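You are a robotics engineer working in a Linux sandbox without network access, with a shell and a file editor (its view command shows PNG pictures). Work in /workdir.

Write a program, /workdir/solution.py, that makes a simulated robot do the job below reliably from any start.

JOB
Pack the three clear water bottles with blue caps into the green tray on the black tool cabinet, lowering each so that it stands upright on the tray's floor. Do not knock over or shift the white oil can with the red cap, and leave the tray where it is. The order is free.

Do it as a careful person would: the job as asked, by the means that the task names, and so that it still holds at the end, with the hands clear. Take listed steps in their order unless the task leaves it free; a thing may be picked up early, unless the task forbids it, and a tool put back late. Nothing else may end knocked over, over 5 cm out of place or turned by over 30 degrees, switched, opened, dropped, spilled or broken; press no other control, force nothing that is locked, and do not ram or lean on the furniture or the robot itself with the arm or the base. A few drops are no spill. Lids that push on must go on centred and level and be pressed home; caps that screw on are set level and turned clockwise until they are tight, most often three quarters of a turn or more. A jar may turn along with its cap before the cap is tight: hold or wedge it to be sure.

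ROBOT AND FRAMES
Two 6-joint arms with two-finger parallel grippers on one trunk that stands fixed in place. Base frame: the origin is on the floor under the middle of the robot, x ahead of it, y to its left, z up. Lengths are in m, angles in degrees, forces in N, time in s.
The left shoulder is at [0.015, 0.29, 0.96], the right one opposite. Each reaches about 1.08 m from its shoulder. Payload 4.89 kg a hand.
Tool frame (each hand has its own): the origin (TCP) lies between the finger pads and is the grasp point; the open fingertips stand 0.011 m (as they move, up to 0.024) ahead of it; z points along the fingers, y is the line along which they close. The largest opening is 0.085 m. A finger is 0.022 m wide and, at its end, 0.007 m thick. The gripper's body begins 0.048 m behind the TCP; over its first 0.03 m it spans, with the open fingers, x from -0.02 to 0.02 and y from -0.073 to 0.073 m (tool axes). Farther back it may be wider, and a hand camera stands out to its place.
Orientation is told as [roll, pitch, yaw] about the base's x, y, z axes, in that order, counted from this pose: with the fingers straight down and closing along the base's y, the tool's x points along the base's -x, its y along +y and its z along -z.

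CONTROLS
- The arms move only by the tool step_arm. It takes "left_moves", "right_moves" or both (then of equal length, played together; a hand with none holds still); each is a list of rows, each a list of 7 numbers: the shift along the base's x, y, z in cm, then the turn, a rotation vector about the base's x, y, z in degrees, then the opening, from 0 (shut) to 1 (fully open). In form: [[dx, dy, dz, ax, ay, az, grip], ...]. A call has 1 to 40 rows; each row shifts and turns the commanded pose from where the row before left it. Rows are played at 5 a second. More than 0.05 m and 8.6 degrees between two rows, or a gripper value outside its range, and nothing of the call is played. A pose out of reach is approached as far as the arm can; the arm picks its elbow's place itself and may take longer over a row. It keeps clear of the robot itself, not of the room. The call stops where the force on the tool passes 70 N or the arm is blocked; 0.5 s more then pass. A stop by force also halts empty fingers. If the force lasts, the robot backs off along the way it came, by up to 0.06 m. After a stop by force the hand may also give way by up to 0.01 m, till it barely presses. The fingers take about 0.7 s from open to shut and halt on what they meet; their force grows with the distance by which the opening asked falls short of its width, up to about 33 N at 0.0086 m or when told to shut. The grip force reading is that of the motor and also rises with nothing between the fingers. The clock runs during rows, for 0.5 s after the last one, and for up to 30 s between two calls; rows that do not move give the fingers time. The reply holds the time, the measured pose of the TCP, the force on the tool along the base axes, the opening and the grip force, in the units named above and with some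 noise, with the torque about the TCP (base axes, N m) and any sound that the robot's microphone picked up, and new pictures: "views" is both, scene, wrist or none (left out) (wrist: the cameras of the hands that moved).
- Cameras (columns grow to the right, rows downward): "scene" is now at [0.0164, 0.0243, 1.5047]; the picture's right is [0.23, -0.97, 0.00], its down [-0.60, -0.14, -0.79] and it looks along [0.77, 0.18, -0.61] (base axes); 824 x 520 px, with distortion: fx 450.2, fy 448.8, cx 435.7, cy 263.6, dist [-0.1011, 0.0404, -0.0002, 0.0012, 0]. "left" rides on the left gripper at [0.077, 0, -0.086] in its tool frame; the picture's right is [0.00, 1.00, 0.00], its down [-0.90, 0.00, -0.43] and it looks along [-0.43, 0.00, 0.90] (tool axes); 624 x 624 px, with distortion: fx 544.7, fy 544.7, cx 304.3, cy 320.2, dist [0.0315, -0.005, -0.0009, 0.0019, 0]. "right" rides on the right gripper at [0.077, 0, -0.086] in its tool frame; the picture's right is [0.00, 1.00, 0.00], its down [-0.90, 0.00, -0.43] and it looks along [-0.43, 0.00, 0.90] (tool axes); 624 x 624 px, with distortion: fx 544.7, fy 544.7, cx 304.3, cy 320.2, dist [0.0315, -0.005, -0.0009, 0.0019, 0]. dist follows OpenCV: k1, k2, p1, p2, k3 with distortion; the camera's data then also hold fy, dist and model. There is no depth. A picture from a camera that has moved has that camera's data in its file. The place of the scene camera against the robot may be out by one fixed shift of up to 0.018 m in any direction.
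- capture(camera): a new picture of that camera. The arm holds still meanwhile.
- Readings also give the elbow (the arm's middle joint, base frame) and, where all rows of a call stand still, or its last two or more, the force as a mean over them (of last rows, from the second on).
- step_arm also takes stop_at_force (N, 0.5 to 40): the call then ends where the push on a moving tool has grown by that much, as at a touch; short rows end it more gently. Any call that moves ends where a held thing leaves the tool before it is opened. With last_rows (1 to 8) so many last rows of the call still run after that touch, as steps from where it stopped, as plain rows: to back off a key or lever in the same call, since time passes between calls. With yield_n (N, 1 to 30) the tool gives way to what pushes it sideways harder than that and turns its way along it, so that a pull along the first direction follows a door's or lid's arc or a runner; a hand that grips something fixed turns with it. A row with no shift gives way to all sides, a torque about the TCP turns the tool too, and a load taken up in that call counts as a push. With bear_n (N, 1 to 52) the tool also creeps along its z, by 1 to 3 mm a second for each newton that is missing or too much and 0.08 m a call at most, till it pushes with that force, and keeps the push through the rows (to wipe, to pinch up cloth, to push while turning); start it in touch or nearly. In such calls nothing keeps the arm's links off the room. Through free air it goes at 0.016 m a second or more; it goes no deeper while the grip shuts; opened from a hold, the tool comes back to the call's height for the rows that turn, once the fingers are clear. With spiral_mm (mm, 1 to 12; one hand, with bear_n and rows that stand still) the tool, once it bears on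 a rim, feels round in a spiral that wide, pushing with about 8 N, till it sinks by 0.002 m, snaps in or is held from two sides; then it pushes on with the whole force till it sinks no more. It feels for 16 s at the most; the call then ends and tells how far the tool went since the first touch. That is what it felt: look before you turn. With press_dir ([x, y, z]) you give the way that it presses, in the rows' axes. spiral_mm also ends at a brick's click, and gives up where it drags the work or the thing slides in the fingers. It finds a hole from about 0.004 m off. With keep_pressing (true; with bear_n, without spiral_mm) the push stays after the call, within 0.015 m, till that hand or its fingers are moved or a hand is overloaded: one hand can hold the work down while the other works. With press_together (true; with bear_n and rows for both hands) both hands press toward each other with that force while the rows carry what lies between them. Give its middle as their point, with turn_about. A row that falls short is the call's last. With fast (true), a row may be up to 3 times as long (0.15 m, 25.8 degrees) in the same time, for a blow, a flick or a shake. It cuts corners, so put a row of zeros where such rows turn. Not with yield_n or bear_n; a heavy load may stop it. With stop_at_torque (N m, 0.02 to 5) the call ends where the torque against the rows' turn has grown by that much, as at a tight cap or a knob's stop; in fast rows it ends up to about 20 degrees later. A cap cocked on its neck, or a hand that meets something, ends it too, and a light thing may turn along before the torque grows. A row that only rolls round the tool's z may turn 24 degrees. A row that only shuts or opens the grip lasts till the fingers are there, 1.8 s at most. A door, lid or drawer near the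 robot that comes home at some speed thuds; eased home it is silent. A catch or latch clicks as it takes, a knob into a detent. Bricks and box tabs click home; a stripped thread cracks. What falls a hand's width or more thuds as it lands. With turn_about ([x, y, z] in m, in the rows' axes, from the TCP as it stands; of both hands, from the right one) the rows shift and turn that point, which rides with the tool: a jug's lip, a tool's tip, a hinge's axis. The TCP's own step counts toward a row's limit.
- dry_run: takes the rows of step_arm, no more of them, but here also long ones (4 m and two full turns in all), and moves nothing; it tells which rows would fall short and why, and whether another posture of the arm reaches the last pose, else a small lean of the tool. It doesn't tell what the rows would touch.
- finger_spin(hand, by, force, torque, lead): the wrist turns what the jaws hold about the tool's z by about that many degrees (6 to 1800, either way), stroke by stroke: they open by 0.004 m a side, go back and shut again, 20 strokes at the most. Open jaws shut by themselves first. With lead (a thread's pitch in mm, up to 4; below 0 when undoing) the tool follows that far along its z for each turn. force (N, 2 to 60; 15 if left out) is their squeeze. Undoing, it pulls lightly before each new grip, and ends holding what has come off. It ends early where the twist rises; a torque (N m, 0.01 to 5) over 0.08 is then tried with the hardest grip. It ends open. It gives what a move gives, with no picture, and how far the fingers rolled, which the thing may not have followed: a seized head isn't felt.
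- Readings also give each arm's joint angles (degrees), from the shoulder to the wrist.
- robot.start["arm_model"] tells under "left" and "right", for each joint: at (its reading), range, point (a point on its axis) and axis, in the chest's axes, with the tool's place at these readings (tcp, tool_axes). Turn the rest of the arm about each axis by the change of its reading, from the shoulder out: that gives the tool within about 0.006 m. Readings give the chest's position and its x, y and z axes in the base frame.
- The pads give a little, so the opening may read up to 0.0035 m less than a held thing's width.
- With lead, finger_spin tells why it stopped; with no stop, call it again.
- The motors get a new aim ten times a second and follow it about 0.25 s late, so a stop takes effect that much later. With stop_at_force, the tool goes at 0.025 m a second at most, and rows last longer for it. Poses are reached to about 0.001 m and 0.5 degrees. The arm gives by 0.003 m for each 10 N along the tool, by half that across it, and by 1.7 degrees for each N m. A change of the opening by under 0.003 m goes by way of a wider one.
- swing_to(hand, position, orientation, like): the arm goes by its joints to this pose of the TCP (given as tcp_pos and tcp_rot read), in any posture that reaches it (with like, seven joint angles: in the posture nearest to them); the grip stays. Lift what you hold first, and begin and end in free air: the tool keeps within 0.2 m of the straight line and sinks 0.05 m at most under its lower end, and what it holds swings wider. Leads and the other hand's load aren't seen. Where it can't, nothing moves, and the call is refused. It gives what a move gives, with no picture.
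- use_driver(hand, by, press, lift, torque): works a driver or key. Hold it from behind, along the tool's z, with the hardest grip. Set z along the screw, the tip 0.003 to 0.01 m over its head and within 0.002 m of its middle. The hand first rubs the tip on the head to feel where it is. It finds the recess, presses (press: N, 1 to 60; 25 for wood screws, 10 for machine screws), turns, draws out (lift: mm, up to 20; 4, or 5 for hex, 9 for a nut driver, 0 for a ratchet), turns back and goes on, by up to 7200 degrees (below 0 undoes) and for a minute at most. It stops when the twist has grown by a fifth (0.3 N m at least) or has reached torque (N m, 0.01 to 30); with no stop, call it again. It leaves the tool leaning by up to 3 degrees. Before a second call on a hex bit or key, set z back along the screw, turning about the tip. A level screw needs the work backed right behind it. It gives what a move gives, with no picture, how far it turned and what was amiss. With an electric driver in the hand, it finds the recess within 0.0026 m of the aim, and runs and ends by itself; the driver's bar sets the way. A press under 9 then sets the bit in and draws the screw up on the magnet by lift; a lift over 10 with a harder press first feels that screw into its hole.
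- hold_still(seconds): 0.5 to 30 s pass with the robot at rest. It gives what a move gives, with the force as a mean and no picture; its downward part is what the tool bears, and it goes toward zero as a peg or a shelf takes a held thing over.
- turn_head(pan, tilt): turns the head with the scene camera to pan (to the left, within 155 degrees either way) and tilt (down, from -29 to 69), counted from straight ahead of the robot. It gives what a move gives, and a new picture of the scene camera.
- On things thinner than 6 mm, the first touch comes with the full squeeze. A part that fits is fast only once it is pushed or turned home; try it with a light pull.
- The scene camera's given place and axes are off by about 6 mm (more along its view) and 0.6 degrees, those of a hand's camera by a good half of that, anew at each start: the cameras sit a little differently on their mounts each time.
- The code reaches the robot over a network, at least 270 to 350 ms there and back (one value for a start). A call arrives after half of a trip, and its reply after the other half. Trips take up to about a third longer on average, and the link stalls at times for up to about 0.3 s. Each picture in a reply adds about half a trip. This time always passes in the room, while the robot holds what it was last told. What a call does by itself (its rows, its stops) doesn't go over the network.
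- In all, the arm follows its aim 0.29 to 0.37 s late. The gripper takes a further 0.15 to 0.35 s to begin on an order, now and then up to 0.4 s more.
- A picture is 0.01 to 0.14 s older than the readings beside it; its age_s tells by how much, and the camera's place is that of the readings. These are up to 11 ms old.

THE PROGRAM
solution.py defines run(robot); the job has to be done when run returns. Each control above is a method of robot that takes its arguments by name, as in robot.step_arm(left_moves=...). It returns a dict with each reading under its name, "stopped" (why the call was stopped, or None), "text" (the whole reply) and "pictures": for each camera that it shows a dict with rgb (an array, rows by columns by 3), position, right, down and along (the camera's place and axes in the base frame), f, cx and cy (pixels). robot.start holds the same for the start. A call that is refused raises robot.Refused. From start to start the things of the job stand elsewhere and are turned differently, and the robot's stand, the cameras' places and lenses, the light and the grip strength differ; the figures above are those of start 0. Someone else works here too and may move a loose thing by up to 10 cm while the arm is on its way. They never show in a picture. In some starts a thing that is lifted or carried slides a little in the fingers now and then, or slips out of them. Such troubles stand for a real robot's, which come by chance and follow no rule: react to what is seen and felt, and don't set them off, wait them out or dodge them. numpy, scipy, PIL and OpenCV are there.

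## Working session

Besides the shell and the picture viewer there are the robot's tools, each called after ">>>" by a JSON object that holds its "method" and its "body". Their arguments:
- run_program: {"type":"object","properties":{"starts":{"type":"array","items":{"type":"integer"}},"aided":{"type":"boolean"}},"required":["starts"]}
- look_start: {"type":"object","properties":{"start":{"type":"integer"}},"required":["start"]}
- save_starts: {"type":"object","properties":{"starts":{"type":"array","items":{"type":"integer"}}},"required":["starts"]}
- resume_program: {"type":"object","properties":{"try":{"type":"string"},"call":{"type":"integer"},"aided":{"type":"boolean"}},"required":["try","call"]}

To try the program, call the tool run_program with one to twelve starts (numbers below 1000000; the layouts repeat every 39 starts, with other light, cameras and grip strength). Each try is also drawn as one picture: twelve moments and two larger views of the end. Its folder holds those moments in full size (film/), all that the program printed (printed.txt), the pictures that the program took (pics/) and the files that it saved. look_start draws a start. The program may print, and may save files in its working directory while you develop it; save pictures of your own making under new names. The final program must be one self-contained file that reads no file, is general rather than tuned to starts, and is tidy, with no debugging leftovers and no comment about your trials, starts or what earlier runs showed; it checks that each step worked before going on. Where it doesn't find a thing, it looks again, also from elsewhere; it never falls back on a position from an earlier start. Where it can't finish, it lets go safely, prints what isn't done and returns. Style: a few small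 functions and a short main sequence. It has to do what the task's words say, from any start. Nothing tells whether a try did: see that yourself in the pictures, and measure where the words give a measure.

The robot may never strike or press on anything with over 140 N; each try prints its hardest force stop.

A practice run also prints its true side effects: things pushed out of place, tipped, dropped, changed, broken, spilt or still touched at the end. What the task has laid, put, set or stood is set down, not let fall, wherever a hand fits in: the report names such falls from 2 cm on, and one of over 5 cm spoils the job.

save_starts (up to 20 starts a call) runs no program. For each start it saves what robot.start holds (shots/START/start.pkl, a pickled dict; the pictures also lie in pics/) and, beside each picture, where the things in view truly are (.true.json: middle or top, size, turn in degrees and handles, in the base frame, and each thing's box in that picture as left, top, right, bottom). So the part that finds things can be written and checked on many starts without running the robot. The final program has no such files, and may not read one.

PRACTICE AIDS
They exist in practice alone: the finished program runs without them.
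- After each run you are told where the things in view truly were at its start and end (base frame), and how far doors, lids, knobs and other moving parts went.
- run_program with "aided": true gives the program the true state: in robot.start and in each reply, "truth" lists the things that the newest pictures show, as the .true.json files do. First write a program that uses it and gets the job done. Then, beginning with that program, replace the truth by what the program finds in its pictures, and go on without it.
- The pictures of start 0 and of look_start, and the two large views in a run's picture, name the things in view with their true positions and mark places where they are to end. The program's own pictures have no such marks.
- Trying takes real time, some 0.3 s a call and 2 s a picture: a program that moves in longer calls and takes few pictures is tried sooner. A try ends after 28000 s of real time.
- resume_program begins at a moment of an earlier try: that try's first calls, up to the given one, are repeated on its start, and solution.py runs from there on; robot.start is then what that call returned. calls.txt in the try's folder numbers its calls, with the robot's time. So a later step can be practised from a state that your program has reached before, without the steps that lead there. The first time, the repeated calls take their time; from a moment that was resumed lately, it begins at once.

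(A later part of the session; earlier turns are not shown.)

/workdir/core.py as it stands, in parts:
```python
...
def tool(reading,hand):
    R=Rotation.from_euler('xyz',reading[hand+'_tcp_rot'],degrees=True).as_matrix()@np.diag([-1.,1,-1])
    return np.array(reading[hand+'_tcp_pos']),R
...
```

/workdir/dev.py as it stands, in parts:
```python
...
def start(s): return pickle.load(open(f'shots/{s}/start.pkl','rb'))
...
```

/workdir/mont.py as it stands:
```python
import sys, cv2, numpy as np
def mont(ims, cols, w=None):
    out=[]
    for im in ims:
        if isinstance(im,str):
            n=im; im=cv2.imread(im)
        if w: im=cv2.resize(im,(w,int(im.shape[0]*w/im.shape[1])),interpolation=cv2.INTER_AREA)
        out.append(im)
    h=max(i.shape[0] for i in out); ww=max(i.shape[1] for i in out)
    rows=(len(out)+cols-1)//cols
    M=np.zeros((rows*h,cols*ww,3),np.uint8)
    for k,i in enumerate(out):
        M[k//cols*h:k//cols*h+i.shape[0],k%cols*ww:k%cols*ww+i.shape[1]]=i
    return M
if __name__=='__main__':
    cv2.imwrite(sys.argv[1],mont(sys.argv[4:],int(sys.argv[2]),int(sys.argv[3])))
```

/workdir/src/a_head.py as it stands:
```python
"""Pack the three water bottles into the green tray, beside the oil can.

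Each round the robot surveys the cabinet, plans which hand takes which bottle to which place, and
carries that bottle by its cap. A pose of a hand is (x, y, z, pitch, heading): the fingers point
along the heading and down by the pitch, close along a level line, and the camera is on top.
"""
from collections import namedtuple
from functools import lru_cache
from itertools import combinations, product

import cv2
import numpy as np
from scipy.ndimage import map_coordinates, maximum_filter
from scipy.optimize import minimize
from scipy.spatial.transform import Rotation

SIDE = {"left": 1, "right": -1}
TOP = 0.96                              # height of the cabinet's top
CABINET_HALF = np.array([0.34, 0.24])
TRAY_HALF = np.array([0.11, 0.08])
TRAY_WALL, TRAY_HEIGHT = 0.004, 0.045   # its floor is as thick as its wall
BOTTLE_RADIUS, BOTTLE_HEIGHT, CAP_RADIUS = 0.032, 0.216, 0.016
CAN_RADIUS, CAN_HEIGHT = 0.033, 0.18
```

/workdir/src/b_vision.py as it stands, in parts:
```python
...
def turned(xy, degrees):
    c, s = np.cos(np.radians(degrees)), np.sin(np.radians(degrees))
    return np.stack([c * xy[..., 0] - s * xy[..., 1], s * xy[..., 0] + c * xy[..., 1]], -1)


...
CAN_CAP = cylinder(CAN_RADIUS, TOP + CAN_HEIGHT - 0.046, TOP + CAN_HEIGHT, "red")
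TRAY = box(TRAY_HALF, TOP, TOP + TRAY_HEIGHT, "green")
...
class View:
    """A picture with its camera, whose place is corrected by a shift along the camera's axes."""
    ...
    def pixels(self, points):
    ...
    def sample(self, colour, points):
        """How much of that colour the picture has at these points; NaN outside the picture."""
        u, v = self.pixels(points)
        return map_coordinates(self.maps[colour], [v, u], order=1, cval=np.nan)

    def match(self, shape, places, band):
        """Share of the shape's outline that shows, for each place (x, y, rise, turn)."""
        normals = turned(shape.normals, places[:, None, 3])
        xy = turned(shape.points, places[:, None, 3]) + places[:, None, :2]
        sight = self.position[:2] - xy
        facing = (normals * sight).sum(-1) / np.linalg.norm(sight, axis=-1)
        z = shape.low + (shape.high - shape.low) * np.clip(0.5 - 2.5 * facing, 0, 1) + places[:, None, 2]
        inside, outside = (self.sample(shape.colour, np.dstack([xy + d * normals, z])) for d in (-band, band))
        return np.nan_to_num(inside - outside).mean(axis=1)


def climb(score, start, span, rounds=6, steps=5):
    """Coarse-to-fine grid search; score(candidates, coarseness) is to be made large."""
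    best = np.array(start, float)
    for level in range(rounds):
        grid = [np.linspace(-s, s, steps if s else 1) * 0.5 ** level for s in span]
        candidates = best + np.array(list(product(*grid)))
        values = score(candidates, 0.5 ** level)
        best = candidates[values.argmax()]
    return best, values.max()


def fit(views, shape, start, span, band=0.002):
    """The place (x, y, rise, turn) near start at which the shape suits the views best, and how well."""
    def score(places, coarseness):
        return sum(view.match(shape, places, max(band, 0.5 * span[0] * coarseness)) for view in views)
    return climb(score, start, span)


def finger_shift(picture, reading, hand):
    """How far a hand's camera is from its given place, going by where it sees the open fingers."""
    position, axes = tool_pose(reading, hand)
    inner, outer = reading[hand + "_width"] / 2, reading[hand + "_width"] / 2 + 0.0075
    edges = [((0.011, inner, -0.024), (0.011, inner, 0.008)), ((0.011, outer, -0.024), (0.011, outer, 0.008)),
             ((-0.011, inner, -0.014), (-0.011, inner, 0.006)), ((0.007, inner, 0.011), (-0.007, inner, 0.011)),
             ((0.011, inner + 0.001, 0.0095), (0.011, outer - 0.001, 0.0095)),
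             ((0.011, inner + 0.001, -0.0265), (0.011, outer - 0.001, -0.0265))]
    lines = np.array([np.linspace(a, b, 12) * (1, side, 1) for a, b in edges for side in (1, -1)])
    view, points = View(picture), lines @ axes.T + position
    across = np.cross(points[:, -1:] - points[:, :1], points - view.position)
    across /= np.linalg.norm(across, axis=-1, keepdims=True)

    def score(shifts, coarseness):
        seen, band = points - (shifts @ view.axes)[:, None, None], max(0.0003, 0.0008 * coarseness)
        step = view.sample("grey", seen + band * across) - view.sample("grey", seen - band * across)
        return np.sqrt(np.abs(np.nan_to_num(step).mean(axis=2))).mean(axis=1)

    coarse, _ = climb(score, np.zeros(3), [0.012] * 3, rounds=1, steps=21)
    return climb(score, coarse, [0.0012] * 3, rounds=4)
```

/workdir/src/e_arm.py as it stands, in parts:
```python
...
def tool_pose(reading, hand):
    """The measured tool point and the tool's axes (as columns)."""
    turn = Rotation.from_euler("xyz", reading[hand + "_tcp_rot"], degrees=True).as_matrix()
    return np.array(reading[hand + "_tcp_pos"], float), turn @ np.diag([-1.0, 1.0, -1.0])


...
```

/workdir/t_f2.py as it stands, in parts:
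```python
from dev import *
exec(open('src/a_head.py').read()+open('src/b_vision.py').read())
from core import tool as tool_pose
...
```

>>> {"method": "run_program", "body": {"starts": [3,7,8,12,16,22,29,33,36,38], "aided": true}}

```text
start 3: the program ran to its end; ended at 58 s after 15 calls; force stops 0; side effects: none; picture: runs/005_start3/film.png
truly, at the start (base frame, m): water bottle middle [0.919, -0.103, 1.066], turned -174.0 degrees; pass tray top [0.874, 0.184, 0.964], turned -128.0 degrees; water bottle middle [0.648, 0.109, 1.066], turned -28.0 degrees; water bottle middle [0.651, 0.264, 1.066], turned 32.0 degrees; penetrating oil can middle [0.888, 0.25, 1.045], turned -128.0 degrees; lid middle [0.651, 0.264, 1.17], turned 32.0 degrees; lid middle [0.648, 0.109, 1.17], turned -28.0 degrees
truly, at the end (base frame, m): water bottle middle [0.919, -0.103, 1.066], turned -174.0 degrees; pass tray top [0.874, 0.184, 0.964], turned -128.0 degrees; water bottle middle [0.648, 0.109, 1.066], turned -28.0 degrees; water bottle middle [0.651, 0.264, 1.066], turned 32.0 degrees; penetrating oil can middle [0.888, 0.25, 1.045], turned -128.0 degrees; lid middle [0.651, 0.264, 1.17], turned 32.0 degrees
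truly, parts that move: top tool cabinet drawer slides from 0 (shut) to 375 (open) mm: 0 at the start, 0 to 0 on the way, 0 at the end
[0.4404, 0.4007, 1.4708] [-37.0, -26.9, 0.0, 74.2, 78.1, 62.9, 142.7]
[0.4399, -0.3998, 1.4702] [-36.9, -27.1, 0.0, 74.5, 78.4, 63.0, 142.8]
left [-35. -20. -15.] [-40. -35. -30. -25. -20.]
[  0.57910526   0.39048752   1.36        32.         -35.        ] [0.5794, 0.3906, 1.3611] [0.0, 58.2, 144.8]
[  0.68606148   0.25240403   1.27        40.         -20.        ] [0.6862, 0.2527, 1.2709] [-0.1, 50.0, 159.9]
right [65. 60. 55. 50. 45. 40.] [75. 70. 65. 60. 55. 50. 45.]
[ 0.72185743 -0.1422708   1.36       32.         65.        ] [0.7212, -0.1424, 1.3601] [-0.1, 57.8, -115.2]
[7.32578644e-01 4.25786438e-02 1.27000000e+00 4.00000000e+01
 4.50000000e+01] [0.7324, 0.0413, 1.2711] [0.0, 49.9, -135.1]

start 7: the program ran to its end; ended at 57 s after 15 calls; force stops 0; side effects: none; picture: runs/005_start7/film.png
truly, at the start (base frame, m): water bottle middle [0.747, -0.119, 1.066], turned 11.0 degrees; pass tray top [0.948, 0.014, 0.964], turned 178.0 degrees; water bottle middle [0.542, 0.071, 1.066], turned 11.0 degrees; water bottle middle [0.814, 0.274, 1.066], turned 34.0 degrees; penetrating oil can middle [1.009, 0.042, 1.045], turned 178.0 degrees; lid middle [0.542, 0.071, 1.17], turned 11.0 degrees; lid middle [0.747, -0.119, 1.17], turned 11.0 degrees; lid middle [0.814, 0.274, 1.17], turned 34.0 degrees
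truly, at the end (base frame, m): water bottle middle [0.747, -0.119, 1.066], turned 11.0 degrees; pass tray top [0.948, 0.014, 0.964], turned 178.0 degrees; water bottle middle [0.542, 0.071, 1.066], turned 11.0 degrees; water bottle middle [0.814, 0.274, 1.066], turned 34.0 degrees; penetrating oil can middle [1.009, 0.042, 1.045], turned 178.0 degrees
truly, parts that move: top tool cabinet drawer slides from 0 (shut) to 375 (open) mm: 0 at the start, 0 to 0 on the way, 0 at the end
[0.4405, 0.3989, 1.4688] [-36.3, -27.0, 0.0, 74.7, 78.7, 63.4, 143.2]
[0.4403, -0.3995, 1.4682] [-36.6, -27.0, 0.0, 74.7, 78.4, 63.1, 142.8]
left [-50. -45. -40. -35. -30.] [-50. -45. -40. -35. -30.]
[  0.71659646   0.289776     1.36        32.         -50.        ] [0.717, 0.2889, 1.3604] [0.2, 57.8, 130.1]
[  0.77479492   0.114        1.27        40.         -30.        ] [0.7742, 0.112, 1.2698] [0.0, 50.1, 149.9]
right [55. 50. 45. 40. 35. 30.] [70. 65. 60. 55. 50. 45. 40. 35. 30.]
[ 0.74151248 -0.28089474  1.36       32.         55.        ] [0.7413, -0.2793, 1.3597] [-0.2, 58.1, -125.4]
[ 0.77479492 -0.086       1.27       40.         30.        ] [0.7739, -0.086, 1.2694] [0.0, 50.0, -150.0]

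start 8: the program ran to its end; ended at 58 s after 15 calls; force stops 0; side effects: none; picture: runs/005_start8/film.png
truly, at the start (base frame, m): water bottle middle [0.907, -0.089, 1.066], turned 115.0 degrees; pass tray top [0.728, 0.004, 0.964], turned -101.0 degrees; water bottle middle [0.458, 0.131, 1.066], turned -132.0 degrees; water bottle middle [0.749, 0.264, 1.066], turned 98.0 degrees; penetrating oil can middle [0.709, 0.068, 1.045], turned -101.0 degrees; lid middle [0.458, 0.131, 1.17], turned -132.0 degrees; lid middle [0.749, 0.264, 1.17], turned 98.0 degrees; lid middle [0.709, 0.068, 1.117], turned -101.0 degrees; parts tray middle [0.728, 0.004, 0.982], turned -101.0 degrees
truly, at the end (base frame, m): water bottle middle [0.907, -0.089, 1.066], turned 115.0 degrees; pass tray top [0.728, 0.004, 0.964], turned -101.0 degrees; water bottle middle [0.458, 0.131, 1.066], turned -132.0 degrees; water bottle middle [0.749, 0.264, 1.066], turned 98.0 degrees; penetrating oil can middle [0.709, 0.068, 1.045], turned -101.0 degrees; lid middle [0.458, 0.131, 1.17], turned -132.0 degrees; lid middle [0.749, 0.264, 1.17], turned 98.0 degrees
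truly, parts that move: top tool cabinet drawer slides from 0 (shut) to 375 (open) mm: 0 at the start, 0 to 0 on the way, 0 at the end
[0.4411, 0.4016, 1.4703] [-37.2, -26.7, 0.0, 74.0, 77.8, 62.7, 142.2]
[0.4412, -0.4012, 1.4684] [-36.8, -27.0, 0.0, 74.8, 78.7, 63.1, 142.9]
left [-40. -35. -30.] [-80. -75. -70. -65. -60. -55. -50. -45. -40. -35.]
[  0.452224     0.23540354   1.36        32.         -40.        ] [0.4539, 0.2365, 1.3609] [0.3, 57.9, 140.2]
[  0.56416959   0.11871529   1.27        40.         -35.        ] [0.5661, 0.1197, 1.2701] [0.3, 50.2, 145.0]
right [85. 80. 40. 35. 30.] [95. 90. 85. 80. 75. 70. 65. 60. 55. 50. 45. 40. 35.]
[ 0.69662393 -0.35463009  1.36       32.         85.        ] [0.697, -0.3558, 1.3593] [0.3, 58.1, -94.8]
[ 0.56416959 -0.11071529  1.27       40.         35.        ] [0.5648, -0.1113, 1.2694] [0.0, 49.9, -144.9]

start 12: the program ran to its end; ended at 57 s after 15 calls; force stops 0; side effects: none; picture: runs/005_start12/film.png
truly, at the start (base frame, m): water bottle middle [1.018, -0.094, 1.066], turned 125.0 degrees; pass tray top [0.787, 0.227, 0.964], turned 51.0 degrees; water bottle middle [0.622, 0.105, 1.066], turned -152.0 degrees; water bottle middle [0.525, 0.221, 1.066], turned -141.0 degrees; penetrating oil can middle [0.772, 0.162, 1.045], turned 51.0 degrees; lid middle [0.525, 0.221, 1.17], turned -141.0 degrees; lid middle [0.622, 0.105, 1.17], turned -152.0 degrees; lid middle [0.772, 0.162, 1.117], turned 51.0 degrees; top tool cabinet drawer middle [0.743, 0.036, 0.872], slid to 0.0 (shut 0.0, open 0.375)
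truly, at the end (base frame, m): water bottle middle [1.018, -0.094, 1.066], turned 125.0 degrees; pass tray top [0.787, 0.227, 0.964], turned 51.0 degrees; water bottle middle [0.622, 0.105, 1.066], turned -152.0 degrees; water bottle middle [0.525, 0.221, 1.066], turned -141.0 degrees; penetrating oil can middle [0.772, 0.162, 1.045], turned 51.0 degrees; lid middle [0.525, 0.221, 1.17], turned -141.0 degrees
truly, parts that move: top tool cabinet drawer slides from 0 (shut) to 375 (open) mm: 0 at the start, 0 to 0 on the way, 0 at the end
[0.44, 0.4001, 1.4703] [-37.1, -27.0, 0.0, 74.3, 78.0, 62.6, 142.4]
[0.4389, -0.4008, 1.4711] [-37.0, -27.0, 0.0, 74.2, 78.0, 63.2, 142.5]
left [-10.] [-45. -40. -35. -30. -25. -20. -15.]
[  0.43246921   0.28951334   1.36        32.         -10.        ] [0.4305, 0.2902, 1.3592] [-0.3, 58.0, 169.6]
[  0.59381483   0.27876381   1.27        40.         -15.        ] [0.5933, 0.2806, 1.2691] [0.0, 50.1, 164.7]
right [70. 65. 60. 55. 50. 45.] [90. 85. 80. 75. 70. 65. 60. 55. 50.]
[ 0.66387275 -0.11128934  1.36       32.         70.        ] [0.6635, -0.1126, 1.3611] [0.1, 58.0, -110.1]
[ 0.65844248  0.07379111  1.27       40.         50.        ] [0.6573, 0.0737, 1.2713] [-0.4, 50.1, -130.3]

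start 16: the program ran to its end; ended at 59 s after 15 calls; force stops 0; side effects: none; picture: runs/005_start16/film.png
truly, at the start (base frame, m): water bottle middle [0.878, -0.174, 1.066], turned -74.0 degrees; water bottle middle [0.698, 0.054, 1.066], turned -154.0 degrees; water bottle middle [0.617, 0.303, 1.066], turned -49.0 degrees; penetrating oil can middle [1.015, 0.118, 1.045], turned 167.0 degrees; lid middle [0.617, 0.303, 1.17], turned -49.0 degrees; lid middle [0.698, 0.054, 1.17], turned -154.0 degrees
truly, at the end (base frame, m): water bottle middle [0.878, -0.174, 1.066], turned -74.0 degrees; pass tray top [0.95, 0.103, 0.964], turned 167.0 degrees; water bottle middle [0.698, 0.054, 1.066], turned -154.0 degrees; water bottle middle [0.617, 0.303, 1.066], turned -49.0 degrees; penetrating oil can middle [1.015, 0.118, 1.045], turned 167.0 degrees; lid middle [0.617, 0.303, 1.17], turned -49.0 degrees
truly, parts that move: top tool cabinet drawer slides from 0 (shut) to 375 (open) mm: 0 at the start, 0 to 0 on the way, 0 at the end
[0.4409, 0.3997, 1.4703] [-36.8, -26.9, 0.0, 74.3, 78.3, 62.9, 142.8]
[0.4403, -0.4008, 1.4692] [-37.0, -27.0, 0.0, 74.6, 78.3, 62.8, 142.5]
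left [-40. -35. -30. -25. -20.] [-40. -35. -30. -25.]
[  0.668974     0.34877854   1.36        32.         -40.        ] [0.6693, 0.348, 1.361] [-0.3, 57.9, 139.6]
[  0.76348844   0.20189865   1.27        40.         -25.        ] [0.7636, 0.2012, 1.2709] [0.2, 50.3, 154.9]
right [65. 60. 55. 50. 45. 40. 35.] [70. 65. 60. 55. 50. 45. 40.]
[ 0.79260743 -0.2088958   1.36       32.         65.        ] [0.7924, -0.2093, 1.3587] [0.4, 57.9, -114.7]
[ 7.91541111e-01 -1.11825219e-02  1.27000000e+00  4.00000000e+01
  4.00000000e+01] [0.7933, -0.0107, 1.2694] [0.0, 50.0, -140.0]

start 22: the program ran to its end; ended at 56 s after 15 calls; force stops 0; side effects: none; picture: runs/005_start22/film.png
truly, at the start (base frame, m): water bottle middle [1.04, -0.087, 1.066], turned -148.0 degrees; pass tray top [0.844, 0.207, 0.964], turned 56.0 degrees; water bottle middle [0.632, 0.264, 1.066], turned -126.0 degrees; water bottle middle [0.729, 0.398, 1.066], turned -93.0 degrees; penetrating oil can middle [0.835, 0.141, 1.045], turned 56.0 degrees; lid middle [0.632, 0.264, 1.17], turned -126.0 degrees; lid middle [0.729, 0.398, 1.17], turned -93.0 degrees
truly, at the end (base frame, m): water bottle middle [1.04, -0.087, 1.066], turned -148.0 degrees; pass tray top [0.844, 0.207, 0.964], turned 56.0 degrees; water bottle middle [0.632, 0.264, 1.066], turned -126.0 degrees; water bottle middle [0.729, 0.398, 1.066], turned -93.0 degrees; penetrating oil can middle [0.835, 0.141, 1.045], turned 56.0 degrees; lid middle [0.632, 0.264, 1.17], turned -126.0 degrees; lid middle [0.729, 0.398, 1.17], turned -93.0 degrees
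truly, parts that move: top tool cabinet drawer slides from 0 (shut) to 375 (open) mm: 0 at the start, 0 to 0 on the way, 0 at the end
[0.4402, 0.4001, 1.4693] [-36.8, -27.0, 0.0, 74.5, 78.3, 63.1, 142.7]
[0.4401, -0.4001, 1.4709] [-36.9, -26.9, 0.0, 74.2, 78.2, 63.0, 142.5]
left [-15.] [-40. -35. -30. -25. -20.]
[  0.4962667    0.30017486   1.36        32.         -15.        ] [0.4959, 0.3004, 1.36] [-0.1, 58.0, 165.0]
[  0.65606148   0.27540403   1.27        40.         -20.        ] [0.6558, 0.2757, 1.2702] [-0.1, 50.2, 159.8]
right [70. 65. 60. 55. 50. 45.] [80. 75. 70. 65. 60. 55. 50. 45.]
[ 0.72087275 -0.13128934  1.36       32.         70.        ] [0.7214, -0.1329, 1.361] [-0.1, 58.1, -110.2]
[ 0.70257864  0.06557864  1.27       40.         45.        ] [0.7032, 0.0651, 1.2702] [-0.2, 49.9, -135.0]

start 29: the program ran to its end; ended at 57 s after 15 calls; force stops 0; side effects: none; picture: runs/005_start29/film.png
truly, at the start (base frame, m): water bottle middle [0.925, -0.147, 1.066], turned 80.0 degrees; water bottle middle [0.571, 0.278, 1.066], turned 126.0 degrees; water bottle middle [0.689, 0.277, 1.066], turned -132.0 degrees; penetrating oil can middle [0.71, 0.077, 1.045], turned -18.0 degrees; lid middle [0.571, 0.278, 1.17], turned 126.0 degrees; lid middle [0.689, 0.277, 1.17], turned -132.0 degrees; lid middle [0.71, 0.077, 1.117], turned -18.0 degrees
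truly, at the end (base frame, m): water bottle middle [0.925, -0.147, 1.066], turned 80.0 degrees; pass tray top [0.776, 0.088, 0.964], turned -18.0 degrees; water bottle middle [0.571, 0.278, 1.066], turned 126.0 degrees; water bottle middle [0.689, 0.277, 1.066], turned -132.0 degrees; penetrating oil can middle [0.71, 0.077, 1.045], turned -18.0 degrees; lid middle [0.571, 0.278, 1.17], turned 126.0 degrees; lid middle [0.689, 0.277, 1.17], turned -132.0 degrees
truly, parts that move: top tool cabinet drawer slides from 0 (shut) to 375 (open) mm: 0 at the start, 0 to 0 on the way, 0 at the end
[0.4391, 0.398, 1.4696] [-36.7, -27.1, 0.0, 74.5, 78.1, 62.9, 142.7]
[0.4397, -0.3996, 1.4695] [-37.0, -27.0, 0.0, 74.4, 78.0, 62.8, 142.4]
left [-25.] [-65. -60. -55. -50. -45. -40. -35. -30. -25.]
[  0.4454792    0.24820507   1.36        32.         -25.        ] [0.4434, 0.248, 1.3593] [0.1, 58.1, 155.1]
[  0.59048844   0.18058615   1.27        40.         -25.        ] [0.5886, 0.1801, 1.269] [0.2, 50.0, 155.0]
right [60. 55. 50. 45. 40.] [90. 85. 80. 75. 70. 65. 60. 55. 50. 45. 40.]
[ 0.59175    -0.21570665  1.36       32.         60.        ] [0.5918, -0.2171, 1.3605] [-0.3, 57.9, -120.2]
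[ 6.18541111e-01 -3.24950219e-02  1.27000000e+00  4.00000000e+01
  4.00000000e+01] [0.6182, -0.0327, 1.2705] [0.0, 50.2, -140.1]

start 33: the program ran to its end; ended at 58 s after 15 calls; force stops 0; side effects: none; picture: runs/005_start33/film.png
truly, at the start (base frame, m): water bottle middle [1.023, 0.047, 1.066], turned -55.0 degrees; pass tray top [0.74, 0.021, 0.964], turned 129.0 degrees; water bottle middle [0.641, 0.266, 1.066], turned -169.0 degrees; water bottle middle [0.733, 0.313, 1.066], turned -64.0 degrees; penetrating oil can middle [0.801, -0.006, 1.045], turned 129.0 degrees; lid middle [0.641, 0.266, 1.17], turned -169.0 degrees; lid middle [0.733, 0.313, 1.17], turned -64.0 degrees; lid middle [0.801, -0.006, 1.117], turned 129.0 degrees
truly, at the end (base frame, m): water bottle middle [1.023, 0.047, 1.066], turned -55.0 degrees; pass tray top [0.74, 0.021, 0.964], turned 129.0 degrees; water bottle middle [0.641, 0.266, 1.066], turned -169.0 degrees; water bottle middle [0.733, 0.313, 1.066], turned -64.0 degrees; penetrating oil can middle [0.801, -0.006, 1.045], turned 129.0 degrees; lid middle [0.641, 0.266, 1.17], turned -169.0 degrees; lid middle [0.733, 0.313, 1.17], turned -64.0 degrees
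truly, parts that move: top tool cabinet drawer slides from 0 (shut) to 375 (open) mm: 0 at the start, 0 to 0 on the way, 0 at the end
[0.4406, 0.3995, 1.4702] [-36.5, -26.8, 0.0, 74.2, 78.2, 63.3, 142.9]
[0.4397, -0.4002, 1.4708] [-37.3, -27.0, 0.0, 74.2, 77.7, 62.5, 142.1]
left [-35. -30.] [-75. -70. -65. -60. -55. -50. -45. -40. -35.]
[  0.44510526   0.22748752   1.36        32.         -35.        ] [0.4455, 0.2268, 1.3607] [0.0, 58.3, 144.9]
[  0.57616959   0.13571529   1.27        40.         -35.        ] [0.5764, 0.1344, 1.2703] [0.1, 50.1, 144.8]
right [85. 45. 40. 35. 30.] [95. 90. 85. 80. 75. 70. 65. 60. 55. 50. 45. 40. 35.]
[ 0.70862393 -0.33763009  1.36       32.         85.        ] [0.7084, -0.3373, 1.3608] [0.3, 58.1, -94.9]
[ 0.57616959 -0.09371529  1.27       40.         35.        ] [0.5758, -0.093, 1.2702] [0.1, 50.0, -144.8]

start 36: the program ran to its end; ended at 56 s after 15 calls; force stops 0; side effects: none; picture: runs/005_start36/film.png
truly, at the start (base frame, m): water bottle middle [0.919, -0.2, 1.066], turned -22.0 degrees; pass tray top [0.861, 0.098, 0.964], turned 28.0 degrees; water bottle middle [0.637, 0.035, 1.066], turned 149.0 degrees; water bottle middle [0.673, 0.311, 1.066], turned -173.0 degrees; penetrating oil can middle [0.821, 0.044, 1.045], turned 28.0 degrees; lid middle [0.637, 0.035, 1.17], turned 149.0 degrees
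truly, at the end (base frame, m): water bottle middle [0.919, -0.2, 1.066], turned -22.0 degrees; pass tray top [0.861, 0.098, 0.964], turned 28.0 degrees; water bottle middle [0.637, 0.035, 1.066], turned 149.0 degrees; water bottle middle [0.673, 0.311, 1.066], turned -173.0 degrees; penetrating oil can middle [0.821, 0.044, 1.045], turned 28.0 degrees; lid middle [0.673, 0.311, 1.17], turned -173.0 degrees
truly, parts that move: top tool cabinet drawer slides from 0 (shut) to 375 (open) mm: 0 at the start, 0 to 0 on the way, 0 at the end
[0.4408, 0.3997, 1.4702] [-36.6, -26.8, 0.0, 74.3, 78.2, 63.2, 142.8]
[0.4405, -0.3996, 1.4693] [-36.7, -27.0, 0.0, 74.6, 78.4, 63.0, 142.8]
left [-45. -40. -35. -30. -25.] [-55. -50. -45. -40. -35. -30. -25.]
[  0.60644156   0.35255844   1.36        32.         -45.        ] [0.6067, 0.3524, 1.3604] [-0.3, 58.1, 135.1]
[  0.67973844   0.18252365   1.27        40.         -25.        ] [0.6802, 0.1818, 1.2706] [0.1, 50.2, 155.2]
right [60. 55. 50. 45. 40. 35.] [80. 75. 70. 65. 60. 55. 50. 45. 40.]
[ 0.681      -0.21376915  1.36       32.         60.        ] [0.6818, -0.2131, 1.3598] [-0.2, 58.1, -120.1]
[ 7.07791111e-01 -3.05575219e-02  1.27000000e+00  4.00000000e+01
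  4.00000000e+01] [0.7084, -0.0296, 1.2698] [0.1, 50.0, -139.9]

start 38: the program ran to its end; ended at 56 s after 15 calls; force stops 0; side effects: none; picture: runs/005_start38/film.png
truly, at the start (base frame, m): water bottle middle [0.995, 0.199, 1.066], turned 41.0 degrees; pass tray top [0.859, 0.049, 0.964], turned -127.0 degrees; water bottle middle [0.711, 0.119, 1.066], turned 145.0 degrees; water bottle middle [0.675, 0.225, 1.066], turned 114.0 degrees; penetrating oil can middle [0.871, 0.115, 1.045], turned -127.0 degrees; lid middle [0.675, 0.225, 1.17], turned 114.0 degrees; lid middle [0.711, 0.119, 1.17], turned 145.0 degrees
truly, at the end (base frame, m): water bottle middle [0.995, 0.199, 1.066], turned 41.0 degrees; pass tray top [0.859, 0.049, 0.964], turned -127.0 degrees; water bottle middle [0.711, 0.119, 1.066], turned 145.0 degrees; water bottle middle [0.675, 0.225, 1.066], turned 114.0 degrees; penetrating oil can middle [0.871, 0.115, 1.045], turned -127.0 degrees; lid middle [0.675, 0.225, 1.17], turned 114.0 degrees
truly, parts that move: top tool cabinet drawer slides from 0 (shut) to 375 (open) mm: 0 at the start, 0 to 0 on the way, 0 at the end
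[0.4394, 0.3993, 1.4701] [-36.7, -27.0, 0.0, 74.3, 78.1, 63.2, 143.0]
[0.4409, -0.4007, 1.4693] [-37.1, -27.0, 0.0, 74.6, 78.3, 62.6, 142.3]
left [-45. -40. -35. -30. -25.] [-60. -55. -50. -45. -40. -35. -30.]
[  0.60444156   0.30355844   1.36        32.         -45.        ] [0.6037, 0.3034, 1.3601] [-0.3, 58.0, 134.7]
[  0.68579492   0.149        1.27        40.         -30.        ] [0.6856, 0.1484, 1.2705] [0.0, 50.2, 150.2]
right [55. 50. 45. 40. 35.] [80. 75. 70. 65. 60. 55. 50. 45. 40. 35.]
[ 0.65251248 -0.24589474  1.36       32.         55.        ] [0.653, -0.2466, 1.3611] [0.2, 57.8, -124.9]
[ 0.69516959 -0.06571529  1.27       40.         35.        ] [0.6955, -0.0662, 1.2699] [0.2, 50.2, -145.0]
```

```bash
cd /workdir; ls runs/ runs/005_start3; python3 - <<'E'
from dev import *
ims=[]
for f in ['runs/004_start1','runs/005_start22','runs/005_start38']:
    L=pickle.load(open(f+'/log.pkl','rb'))
    for tag,cam,r in L:
        im=r['pictures'][cam]['rgb'][...,::-1]
        if cam=='scene': im=im[:,150:670]
        ims.append(cv2.resize(im,(280,280),interpolation=cv2.INTER_AREA))
print(L[0][2]['truth'] if not isinstance(L[0][2]['truth'],list) else L[0][2]['truth'][:2])
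cv2.imwrite('v/a.png',mont(ims,7))
E
```

```text
runs/:
003_start0
004_start1
004_start6
005_start12
005_start16
005_start22
005_start29
005_start3
005_start33
005_start36
005_start38
005_start7
005_start8

runs/005_start3:
calls.txt
film
film.png
log.pkl
pics
printed.txt
solution.py
[{'name': 'water bottle', 'centre': [0.995, 0.199, 1.066], 'size': [0.064, 0.064, 0.213], 'yaw': 41.0, 'tilt': 0, 'foot_top_z': [0.96, 1.173]}, {'name': 'pass tray', 'top': [0.859, 0.049, 0.964], 'size': [0.2, 0.14], 'yaw': -127.0}]
```

View /workdir/v/a.png

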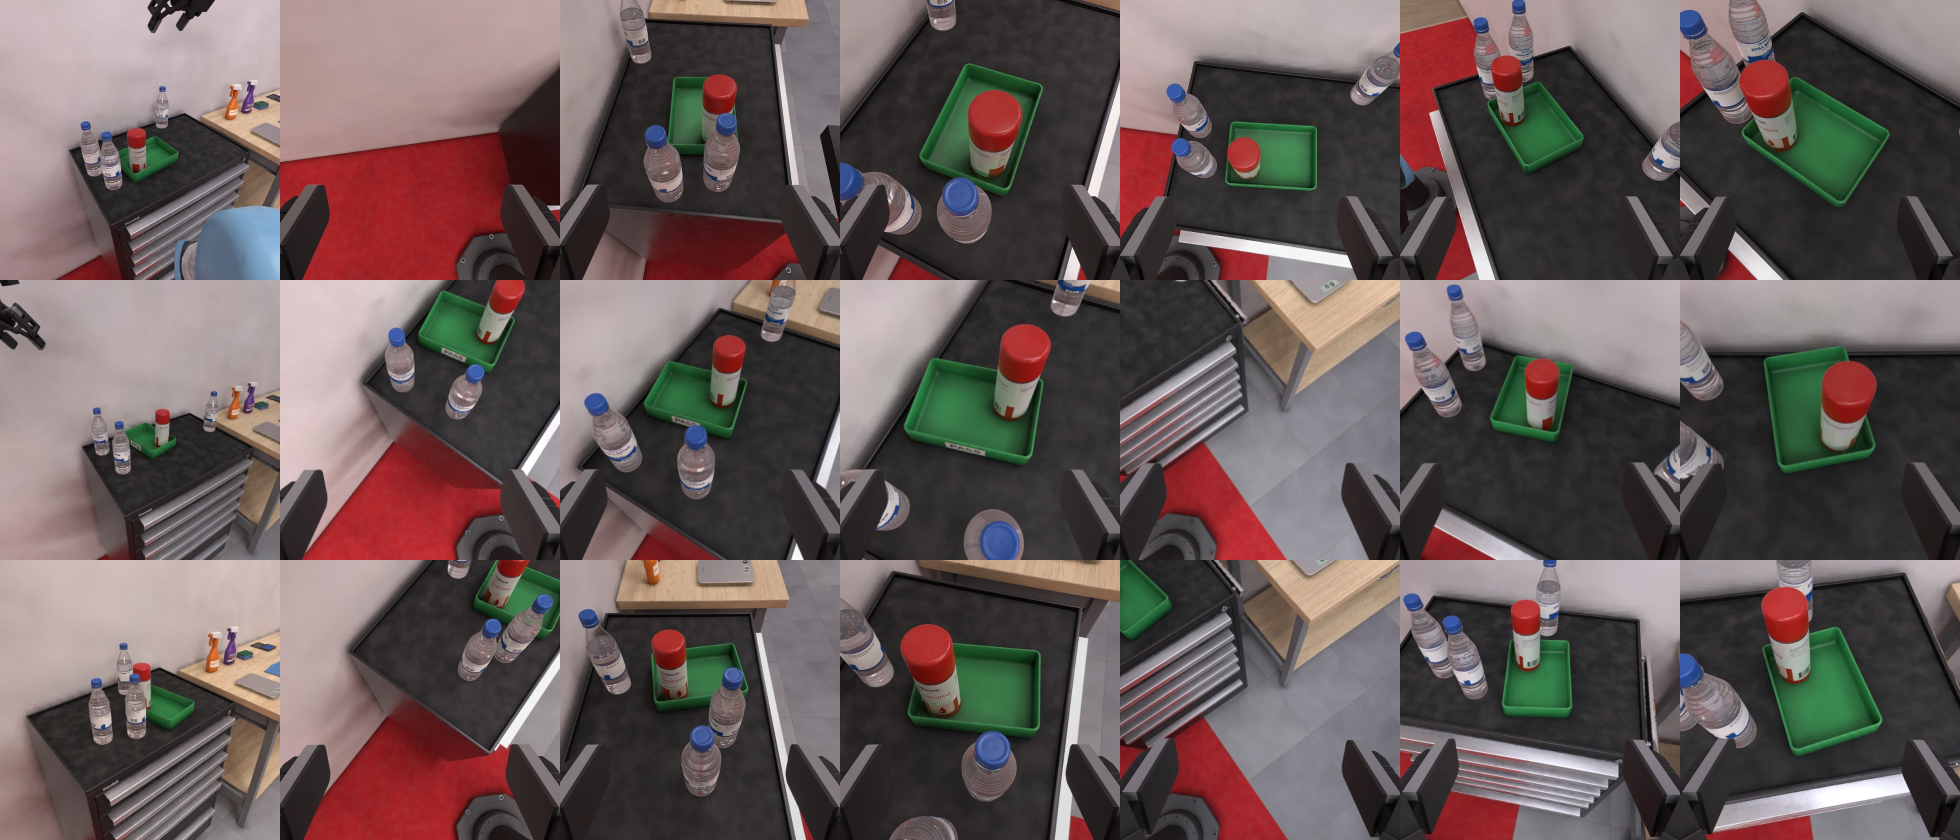

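```bash
cd /workdir; python3 - <<'E'
s=open('src/b_vision.py').read()
a=s.index('    def match(self'); b=s.index('def climb')
s=s[:a]+'''    def match(self, shape, places, band):
        """Share of the shape's outline that shows, for each place (x, y, rise, turn)."""
        normals = turned(shape.normals, places[:, None, 3])
        sight = self.position[:2] - turned(shape.points, places[:, None, 3]) - places[:, None, :2]
        facing = (normals * sight).sum(-1)
        lean = np.clip(0.5 - 2.5 * facing / np.linalg.norm(sight, axis=-1), 0, 1)
        sight = np.dstack([sight, self.position[2] - places[:, None, 2] - shape.low - (shape.high - shape.low) * lean])
        outward = np.dstack([normals * sight[..., 2:], -facing])
        width = np.maximum(band, 1.5 * np.linalg.norm(sight, axis=-1) / self.lens["f"])
        outward *= (width / np.linalg.norm(outward, axis=-1))[..., None]
        edge = self.position - sight
        return np.nan_to_num(self.sample(shape.colour, edge - outward) - self.sample(shape.colour, edge + outward)).mean(1)


'''+s[b:]
a=s.index('def finger_shift')
s=s[:a]+'''def finger_shift(picture, reading, hand):
    """How far a hand's camera is from its given place, going by where it sees the open fingers."""
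    position, axes = tool_pose(reading, hand)
    pad = reading[hand + "_width"] / 2
    face, back = pad + 0.0012, pad + 0.0074
    edges = np.array([[(0.011, face, -0.024), (0.011, face, 0.007)], [(0.011, back, 0.007), (0.011, back, -0.024)],
                      [(0.011, back, -0.0258), (0.011, face, -0.0258)], [(0.011, face, 0.0088), (0.011, back, 0.0088)],
                      [(0.006, pad, 0.0115), (-0.006, pad, 0.0115)], [(-0.011, pad, 0.006), (-0.011, pad, -0.014)]])
    edges = np.vstack([edges, edges[:, ::-1] * (1, -1, 1)])
    view, points = View(picture), np.linspace(edges[:, 0], edges[:, 1], 10, axis=1) @ axes.T + position
    across = np.cross(points[:, -1:] - points[:, :1], points - view.position)
    across /= np.linalg.norm(across, axis=-1, keepdims=True)

    def score(shifts, coarseness):
        seen, band = points - (shifts @ view.axes)[:, None, None], max(0.0003, 0.0006 * coarseness)
        step = np.nan_to_num(view.sample("grey", seen + band * across) - view.sample("grey", seen - band * across))
        step = np.where(np.tile([True, False, True, False, False, False], 2)[:, None], SG * step, np.abs(step))
        return np.clip(step, -0.1, 0.25).mean(axis=(1, 2))

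    coarse, _ = climb(score, np.zeros(3), [0.012] * 3, rounds=1, steps=25)
    return climb(score, coarse, [0.001] * 3, rounds=4)
'''
open('src/b_vision.py','w').write(s)
E
cat > load.py <<'E'
from dev import *
import time
np.set_printoptions(suppress=True,linewidth=200,precision=2)
def data():
    for f in sorted(glob.glob('runs/00[45]_*/log.pkl')):
        s=int(f.split('start')[1].split('/')[0]); L=pickle.load(open(f,'rb'))
        T=[t for _,_,r in L for t in r['truth']]
        tr=[t for t in T if 'tray' in t['name']][0]
        tray=np.r_[tr.get('centre',tr.get('top'))[:2],tr['yaw']]
        can=np.array([t for t in T if 'oil' in t['name']][0]['centre'][:2])
        B=np.array(list({tuple(t['centre'][:2]) for t in T if t['name']=='water bottle'}))
        yield s,L,tray,can,B
E
cat > t_c.py <<'E'
from load import *
exec(''.join(open('src/'+f).read() for f in('a_head.py','b_vision.py','c_find.py','e_arm.py')))
s,L,tray,can,B=next(data())
for SG in (1,-1): print(SG,finger_shift(L[2][2]['pictures']['left'],L[2][2],'left'))
SG=max((1,-1),key=lambda g:(globals().__setitem__('SG',g),finger_shift(L[2][2]['pictures']['left'],L[2][2],'left')[1])[1])
E0=[];E1=[];SH={}
for s,L,tray,can,B in data():
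    for h in SIDE:
        R=[(tag,r) for tag,cam,r in L if cam==h]
        sh=np.array([np.r_[finger_shift(r['pictures'][h],r,h)] for _,r in R]); m=np.median(sh[:,:3],0); SH[s,h]=m
        out=''
        for tag,r in R[1:]:
            for E,shift in((E0,(0,0,0)),(E1,m)):
                v=View(r['pictures'][h],shift); a=np.degrees(np.arctan2(v.axes[2,1],v.axes[2,0]))
                pl,q=fit([v],TRAY,[*tray[:2],0,tray[2]],(.012,.012,0,3)); pc,qc=fit([v],CAN_CAP,[*can,0,0],(.012,.012,0,0))
                e=np.r_[turned(pl[:2]-tray[:2],-a)*1000,pl[3]-tray[2],q,turned(pc[:2]-can,-a)*1000,qc]; E.append(np.r_[tag=='near',e])
            out+=' | '+tag+' '+' '.join('%.1f'%x for x in e)
        print(s,h[0],(m*1000).round(1),'dev %.1f'%(1000*np.abs(sh[:,:3]-m).max()),out)
for E in(E0,E1):
    E=np.array(E)
    for k in(0,1): print(k,E[E[:,0]==k,1:].mean(0),E[E[:,0]==k,1:].std(0))
pickle.dump(SH,open('sh.pkl','wb'))
E
time python3 t_c.py
```

```text
Traceback (most recent call last):
  File "/workdir/t_c.py", line 4, in <module>
    for SG in (1,-1): print(SG,finger_shift(L[2][2]['pictures']['left'],L[2][2],'left'))
                               ~~~~~~~~~~~~^^^^^^^^^^^^^^^^^^^^^^^^^^^^^^^^^^^^^^^^^^^^
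  File "<string>", line 116, in finger_shift
  File "<string>", line 201, in tool_pose
KeyError: 'left_tcp_rot'

real	0m1.083s
user	0m1.136s
sys	0m0.114s
```

```bash
cd /workdir; python3 - <<'E'
from load import *
from core import *
s,L,tray,can,B=next(data()); print(L[2][2].keys(), L[2][2]['text'])
import re
for f in ['runs/004_start1','runs/005_start8','runs/005_start22']:
    L=pickle.load(open(f+'/log.pkl','rb'))
    txt=open(f+'/printed.txt').read()
    got=re.findall(r'\] (\[[-\d., ]+\]) (\[[-\d., ]+\])',txt)
    got=[g for g in got if len(eval(g[1]))==3]
    s=int(f.split('start')[1]); d=start(s)
    for h in SIDE:
        pos,R=tool(d,h); p=d['pictures'][h]; print(' start',h,((p['position']-pos)@R-[.077,0,-.086])*1000,(axes(p)@R*1000).ravel()[[0,2,6,7]])
    for (tag,h,r),(a,b) in zip([l for l in L if l[0]!='park'],got):
        pos,R=tool({h+'_tcp_pos':eval(a),h+'_tcp_rot':eval(b)},h); p=r['pictures'][h]
        print(tag,h,((p['position']-pos)@R-[.077,0,-.086])*1000,(axes(p)@R*1000).ravel()[[0,2,6,7]])
E
```

```text
dict_keys(['stopped', 'text', 'taken', 'truth', 'pictures']) taken
 start left [ 0.3  1.9 -0.2] [  -0.2   -0.2 -428.7    0.1]
 start right [ 0.6  -0.01  0.1 ] [  -1.05    0.35 -429.3    -0.67]
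far left [-1.34  0.2  -1.81] [   0.76   -1.9  -430.88    2.04]
near left [-1.42 -0.55 -1.49] [   0.87   -2.22 -430.77    2.36]
far right [-0.25 -0.35 -0.08] [  -1.7     0.4  -431.34   -1.06]
near right [-0.49 -0.5  -0.39] [  -1.8    -1.27 -431.15    0.38]
 start left [ 0.1  1.4 -0.1] [  -0.5   -0.5 -430.7    0.2]
 start right [-0.05 -0.2   0.07] [  -1.1    -1.6  -430.02    0.9 ]
far left [-0.85 -0.8  -1.12] [  -0.99   -0.48 -430.91   -0.01]
near left [-0.77 -0.99 -0.92] [  -0.51    1.19 -430.85   -1.32]
far right [-0.13 -0.44  0.  ] [  -0.38   -1.06 -428.97    0.79]
near right [-0.35 -0.19 -0.27] [  -0.99    0.68 -429.98   -1.  ]
 start left [ 1.5 -1.2 -0.2] [  -0.3    1.  -431.4   -1. ]
 start right [-0.2 -0.1  0. ] [   0.3    1.4 -431.7   -1.2]
far left [-0.94  1.22 -1.75] [  -0.21   -1.71 -429.      1.44]
near left [-1.2   1.28 -1.43] [  -0.16   -1.78 -428.83    1.62]
far right [-0.68 -0.18 -0.3 ] [   1.05   -1.76 -430.06    2.01]
near right [-0.55  0.41 -0.2 ] [   1.17   -1.33 -430.36    1.74]
```

```bash
cd /workdir; python3 - <<'E'
s=open('src/b_vision.py').read()
s=s.replace('''def finger_shift(picture, reading, hand):
    """How far a hand's camera is from its given place, going by where it sees the open fingers."""
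    position, axes = tool_pose(reading, hand)
    pad = reading[hand + "_width"] / 2
    face, back = pad + 0.0012, pad + 0.0074
''','''CAMERA_PLACE = np.array([0.077, 0, -0.086])                                  # in the tool's axes
CAMERA_AXES = np.array([[0, 1, 0], [-0.9028, 0, -0.43], [-0.43, 0, 0.9028]])


def finger_shift(picture):
    """How far a hand's camera is from its given place, going by where it sees the open fingers."""
    pad, face, back = 0.0426, 0.0438, 0.05
''')
s=s.replace('''    view, points = View(picture), np.linspace(edges[:, 0], edges[:, 1], 10, axis=1) @ axes.T + position
''','''    view = View(picture)
    points = (np.linspace(edges[:, 0], edges[:, 1], 10, axis=1) - CAMERA_PLACE) @ CAMERA_AXES.T @ view.axes + view.position
''')
open('src/b_vision.py','w').write(s)
s=open('t_c.py').read()
s=s.replace(",L[2][2],'left')",")").replace(",r,h)",")")
open('t_c.py','w').write(s)
E
time python3 t_c.py
```

```text
1 (array([0., 0., 0.]), np.float32(0.11192413))
-1 (array([0., 0., 0.]), np.float32(0.15294102))
1 l [1.5 0.1 0.3] dev 1.6  | far 1.2 -1.1 0.8 0.5 -1.7 -2.5 0.7 | near 0.1 -1.7 0.0 0.9 -2.8 -0.8 0.6
1 r [-0.1 -7.1 -7.8] dev 1.0  | far -0.5 0.6 0.2 0.8 -4.5 -0.2 0.5 | near -2.1 -0.5 0.4 0.8 -4.6 -0.8 0.5
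6 l [ 0.8 -1.4  1.4] dev 0.4  | far 3.3 -2.8 -0.1 0.7 -0.4 -2.3 0.6 | near 1.0 -3.5 -0.0 0.8 -0.3 -3.4 0.7
6 r [-1.   1.8 -1.5] dev 0.2  | far -1.7 -4.9 -0.0 0.6 0.6 -3.3 0.5 | near -0.3 -2.3 0.5 0.7 1.2 -3.8 0.5
12 l [-1.6 -2.4  6.4] dev 0.9  | far -0.7 -1.3 -0.5 0.8 -3.0 -1.5 0.6 | near 0.1 -1.7 -0.6 0.8 -1.3 -0.3 0.7
12 r [-2.5  4.2  4.2] dev 0.1  | far 4.6 -1.5 -0.4 0.9 0.3 -1.9 0.6 | near 3.7 -0.6 -0.4 0.9 0.2 -0.8 0.6
16 l [4.  1.1 2.2] dev 1.1  | far 0.2 -1.8 -0.3 0.7 -9.5 -3.3 0.5 | near -0.9 -0.8 -0.2 0.8 -9.9 -2.3 0.5
16 r [ 0.4 -4.  -0.3] dev 0.8  | far -0.5 1.0 0.5 0.7 -4.0 -1.1 0.5 | near -0.9 -0.7 0.1 0.8 -1.6 -1.9 0.5
22 l [ 1.6 -1.8  2.6] dev 0.4  | far -0.3 -4.0 -0.2 0.7 -1.9 -3.2 0.8 | near -0.8 -2.7 0.2 0.8 -2.2 -2.2 0.7
22 r [1.4 1.6 3.9] dev 0.2  | far 1.9 1.5 0.5 0.8 -2.7 -1.4 0.5 | near 0.8 1.3 0.6 0.8 -1.2 -0.9 0.6
29 l [ 0.5  1.4 -1.2] dev 0.6  | far 2.8 -0.6 0.5 0.7 -0.2 -1.8 0.7 | near 2.0 -2.0 0.3 0.8 -0.5 -1.1 0.6
29 r [ 4.1  4.6 -3.7] dev 0.6  | far 5.6 1.5 -0.2 0.8 3.1 0.3 0.8 | near 3.3 0.7 -0.4 0.9 1.4 0.5 0.6
3 l [ 2.8 -1.1  2.3] dev 0.1  | far 0.9 -1.0 -1.0 0.7 -2.0 -1.7 0.6 | near -0.9 -0.1 -0.5 0.8 -3.8 0.0 0.6
3 r [-0.4 -1.  -0.1] dev 0.9  | far 3.4 -0.1 -0.3 0.8 0.0 1.3 0.6 | near 1.6 0.5 -0.4 0.8 -1.7 0.9 0.6
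33 l [ 2.3  1.7 -0.6] dev 0.1  | far -0.4 -1.4 0.1 0.8 -3.0 -1.6 0.9 | near -0.8 -1.7 0.0 0.9 -2.9 -1.4 0.8
33 r [-1.2  0.1  0.4] dev 0.1  | far 3.9 -3.0 0.2 0.8 0.4 -2.8 0.9 | near 1.3 -2.1 0.3 0.8 -0.7 -2.0 0.7
36 l [-2.4  1.4  0.1] dev 1.3  | far 4.9 -2.8 -0.2 0.8 3.4 -2.7 0.8 | near 2.0 -2.6 -0.2 0.8 0.5 -1.9 0.7
36 r [6.4 4.8 3.8] dev 0.1  | far 6.1 -0.4 -0.2 0.9 1.0 -0.7 0.7 | near 3.5 -1.7 -0.4 1.0 0.1 -0.8 0.5
38 l [-0.5  0.8  3.4] dev 6.1  | far 2.4 0.3 0.2 0.7 -0.8 -0.3 0.8 | near 2.5 -0.5 0.4 0.7 -0.3 -0.2 0.9
38 r [-1.5  1.9 -4.2] dev 0.3  | far 1.0 -4.6 -0.3 0.8 -8.7 -3.9 0.5 | near 0.2 -2.0 -0.1 0.8 -1.1 -3.3 0.6
7 l [-2.7  1.8  5.8] dev 1.2  | far 6.8 -1.5 -0.5 0.8 4.3 -2.1 0.7 | near 3.7 -1.9 -0.4 0.9 0.7 -2.0 0.5
7 r [-1.6  1.   0.9] dev 0.8  | far 1.0 -3.4 -0.4 0.8 -2.4 -0.1 0.5 | near 0.7 -1.7 -0.7 0.8 -1.4 -0.5 0.5
8 l [ 0.4 -0.9  0.2] dev 0.7  | far 1.1 1.6 -0.1 0.8 -1.4 2.0 0.8 | near -0.3 2.3 -0.1 0.9 -1.6 1.6 0.7
8 r [-1.2 -3.9  0.4] dev 0.1  | far 3.7 -1.2 -0.2 0.6 1.1 0.3 0.8 | near 1.0 0.7 -0.1 0.8 -0.1 0.5 0.8
0 [ 2.6  -0.77 -0.09  0.72  0.09 -1.16  0.71] [4.82 3.4  0.41 0.08 4.95 2.89 0.16]
1 [ 1.29 -0.69 -0.09  0.77 -0.75 -1.06  0.72] [3.99 2.75 0.39 0.1  5.17 2.91 0.17]
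0 [ 2.1  -1.28 -0.08  0.75 -1.33 -1.44  0.66] [2.33 1.84 0.39 0.08 3.21 1.47 0.13]
1 [ 0.85 -1.05 -0.07  0.83 -1.42 -1.11  0.64] [1.61 1.38 0.35 0.06 2.3  1.35 0.11]
real	1m37.857s
user	1m21.377s
sys	0m16.235s
```

```bash
cd /workdir; cat > t_d.py <<'E'
from load import *
exec(''.join(open('src/'+f).read() for f in('a_head.py','b_vision.py','c_find.py','e_arm.py')))
SH=pickle.load(open('sh.pkl','rb')); ims=[];m=[]
for s,L,tray,can,B in data():
    if s not in(16,6,38): continue
    for tag,h,r in L:
        if (tag,h) not in(('park','scene'),('far','left')): continue
        v=View(r['pictures'][h]); im=r['pictures'][h]['rgb'][...,::-1]
        f=(np.dstack([v.maps['blue'],v.maps['green'],v.maps['red']])*200+55*v.maps['black'][...,None]).astype(np.uint8)
        u,w=v.pixels(np.array([*tray[:2],1.0])); u=int(np.clip(u,160,im.shape[1]-160)); w=int(np.clip(w,160,im.shape[0]-160))
        ims.append(im[w-160:w+160,u-160:u+160]); m.append(f[w-160:w+160,u-160:u+160])
cv2.imwrite('v/a.png',mont(ims+m,6))
E
python3 t_d.py
```

```text
(no output)
```

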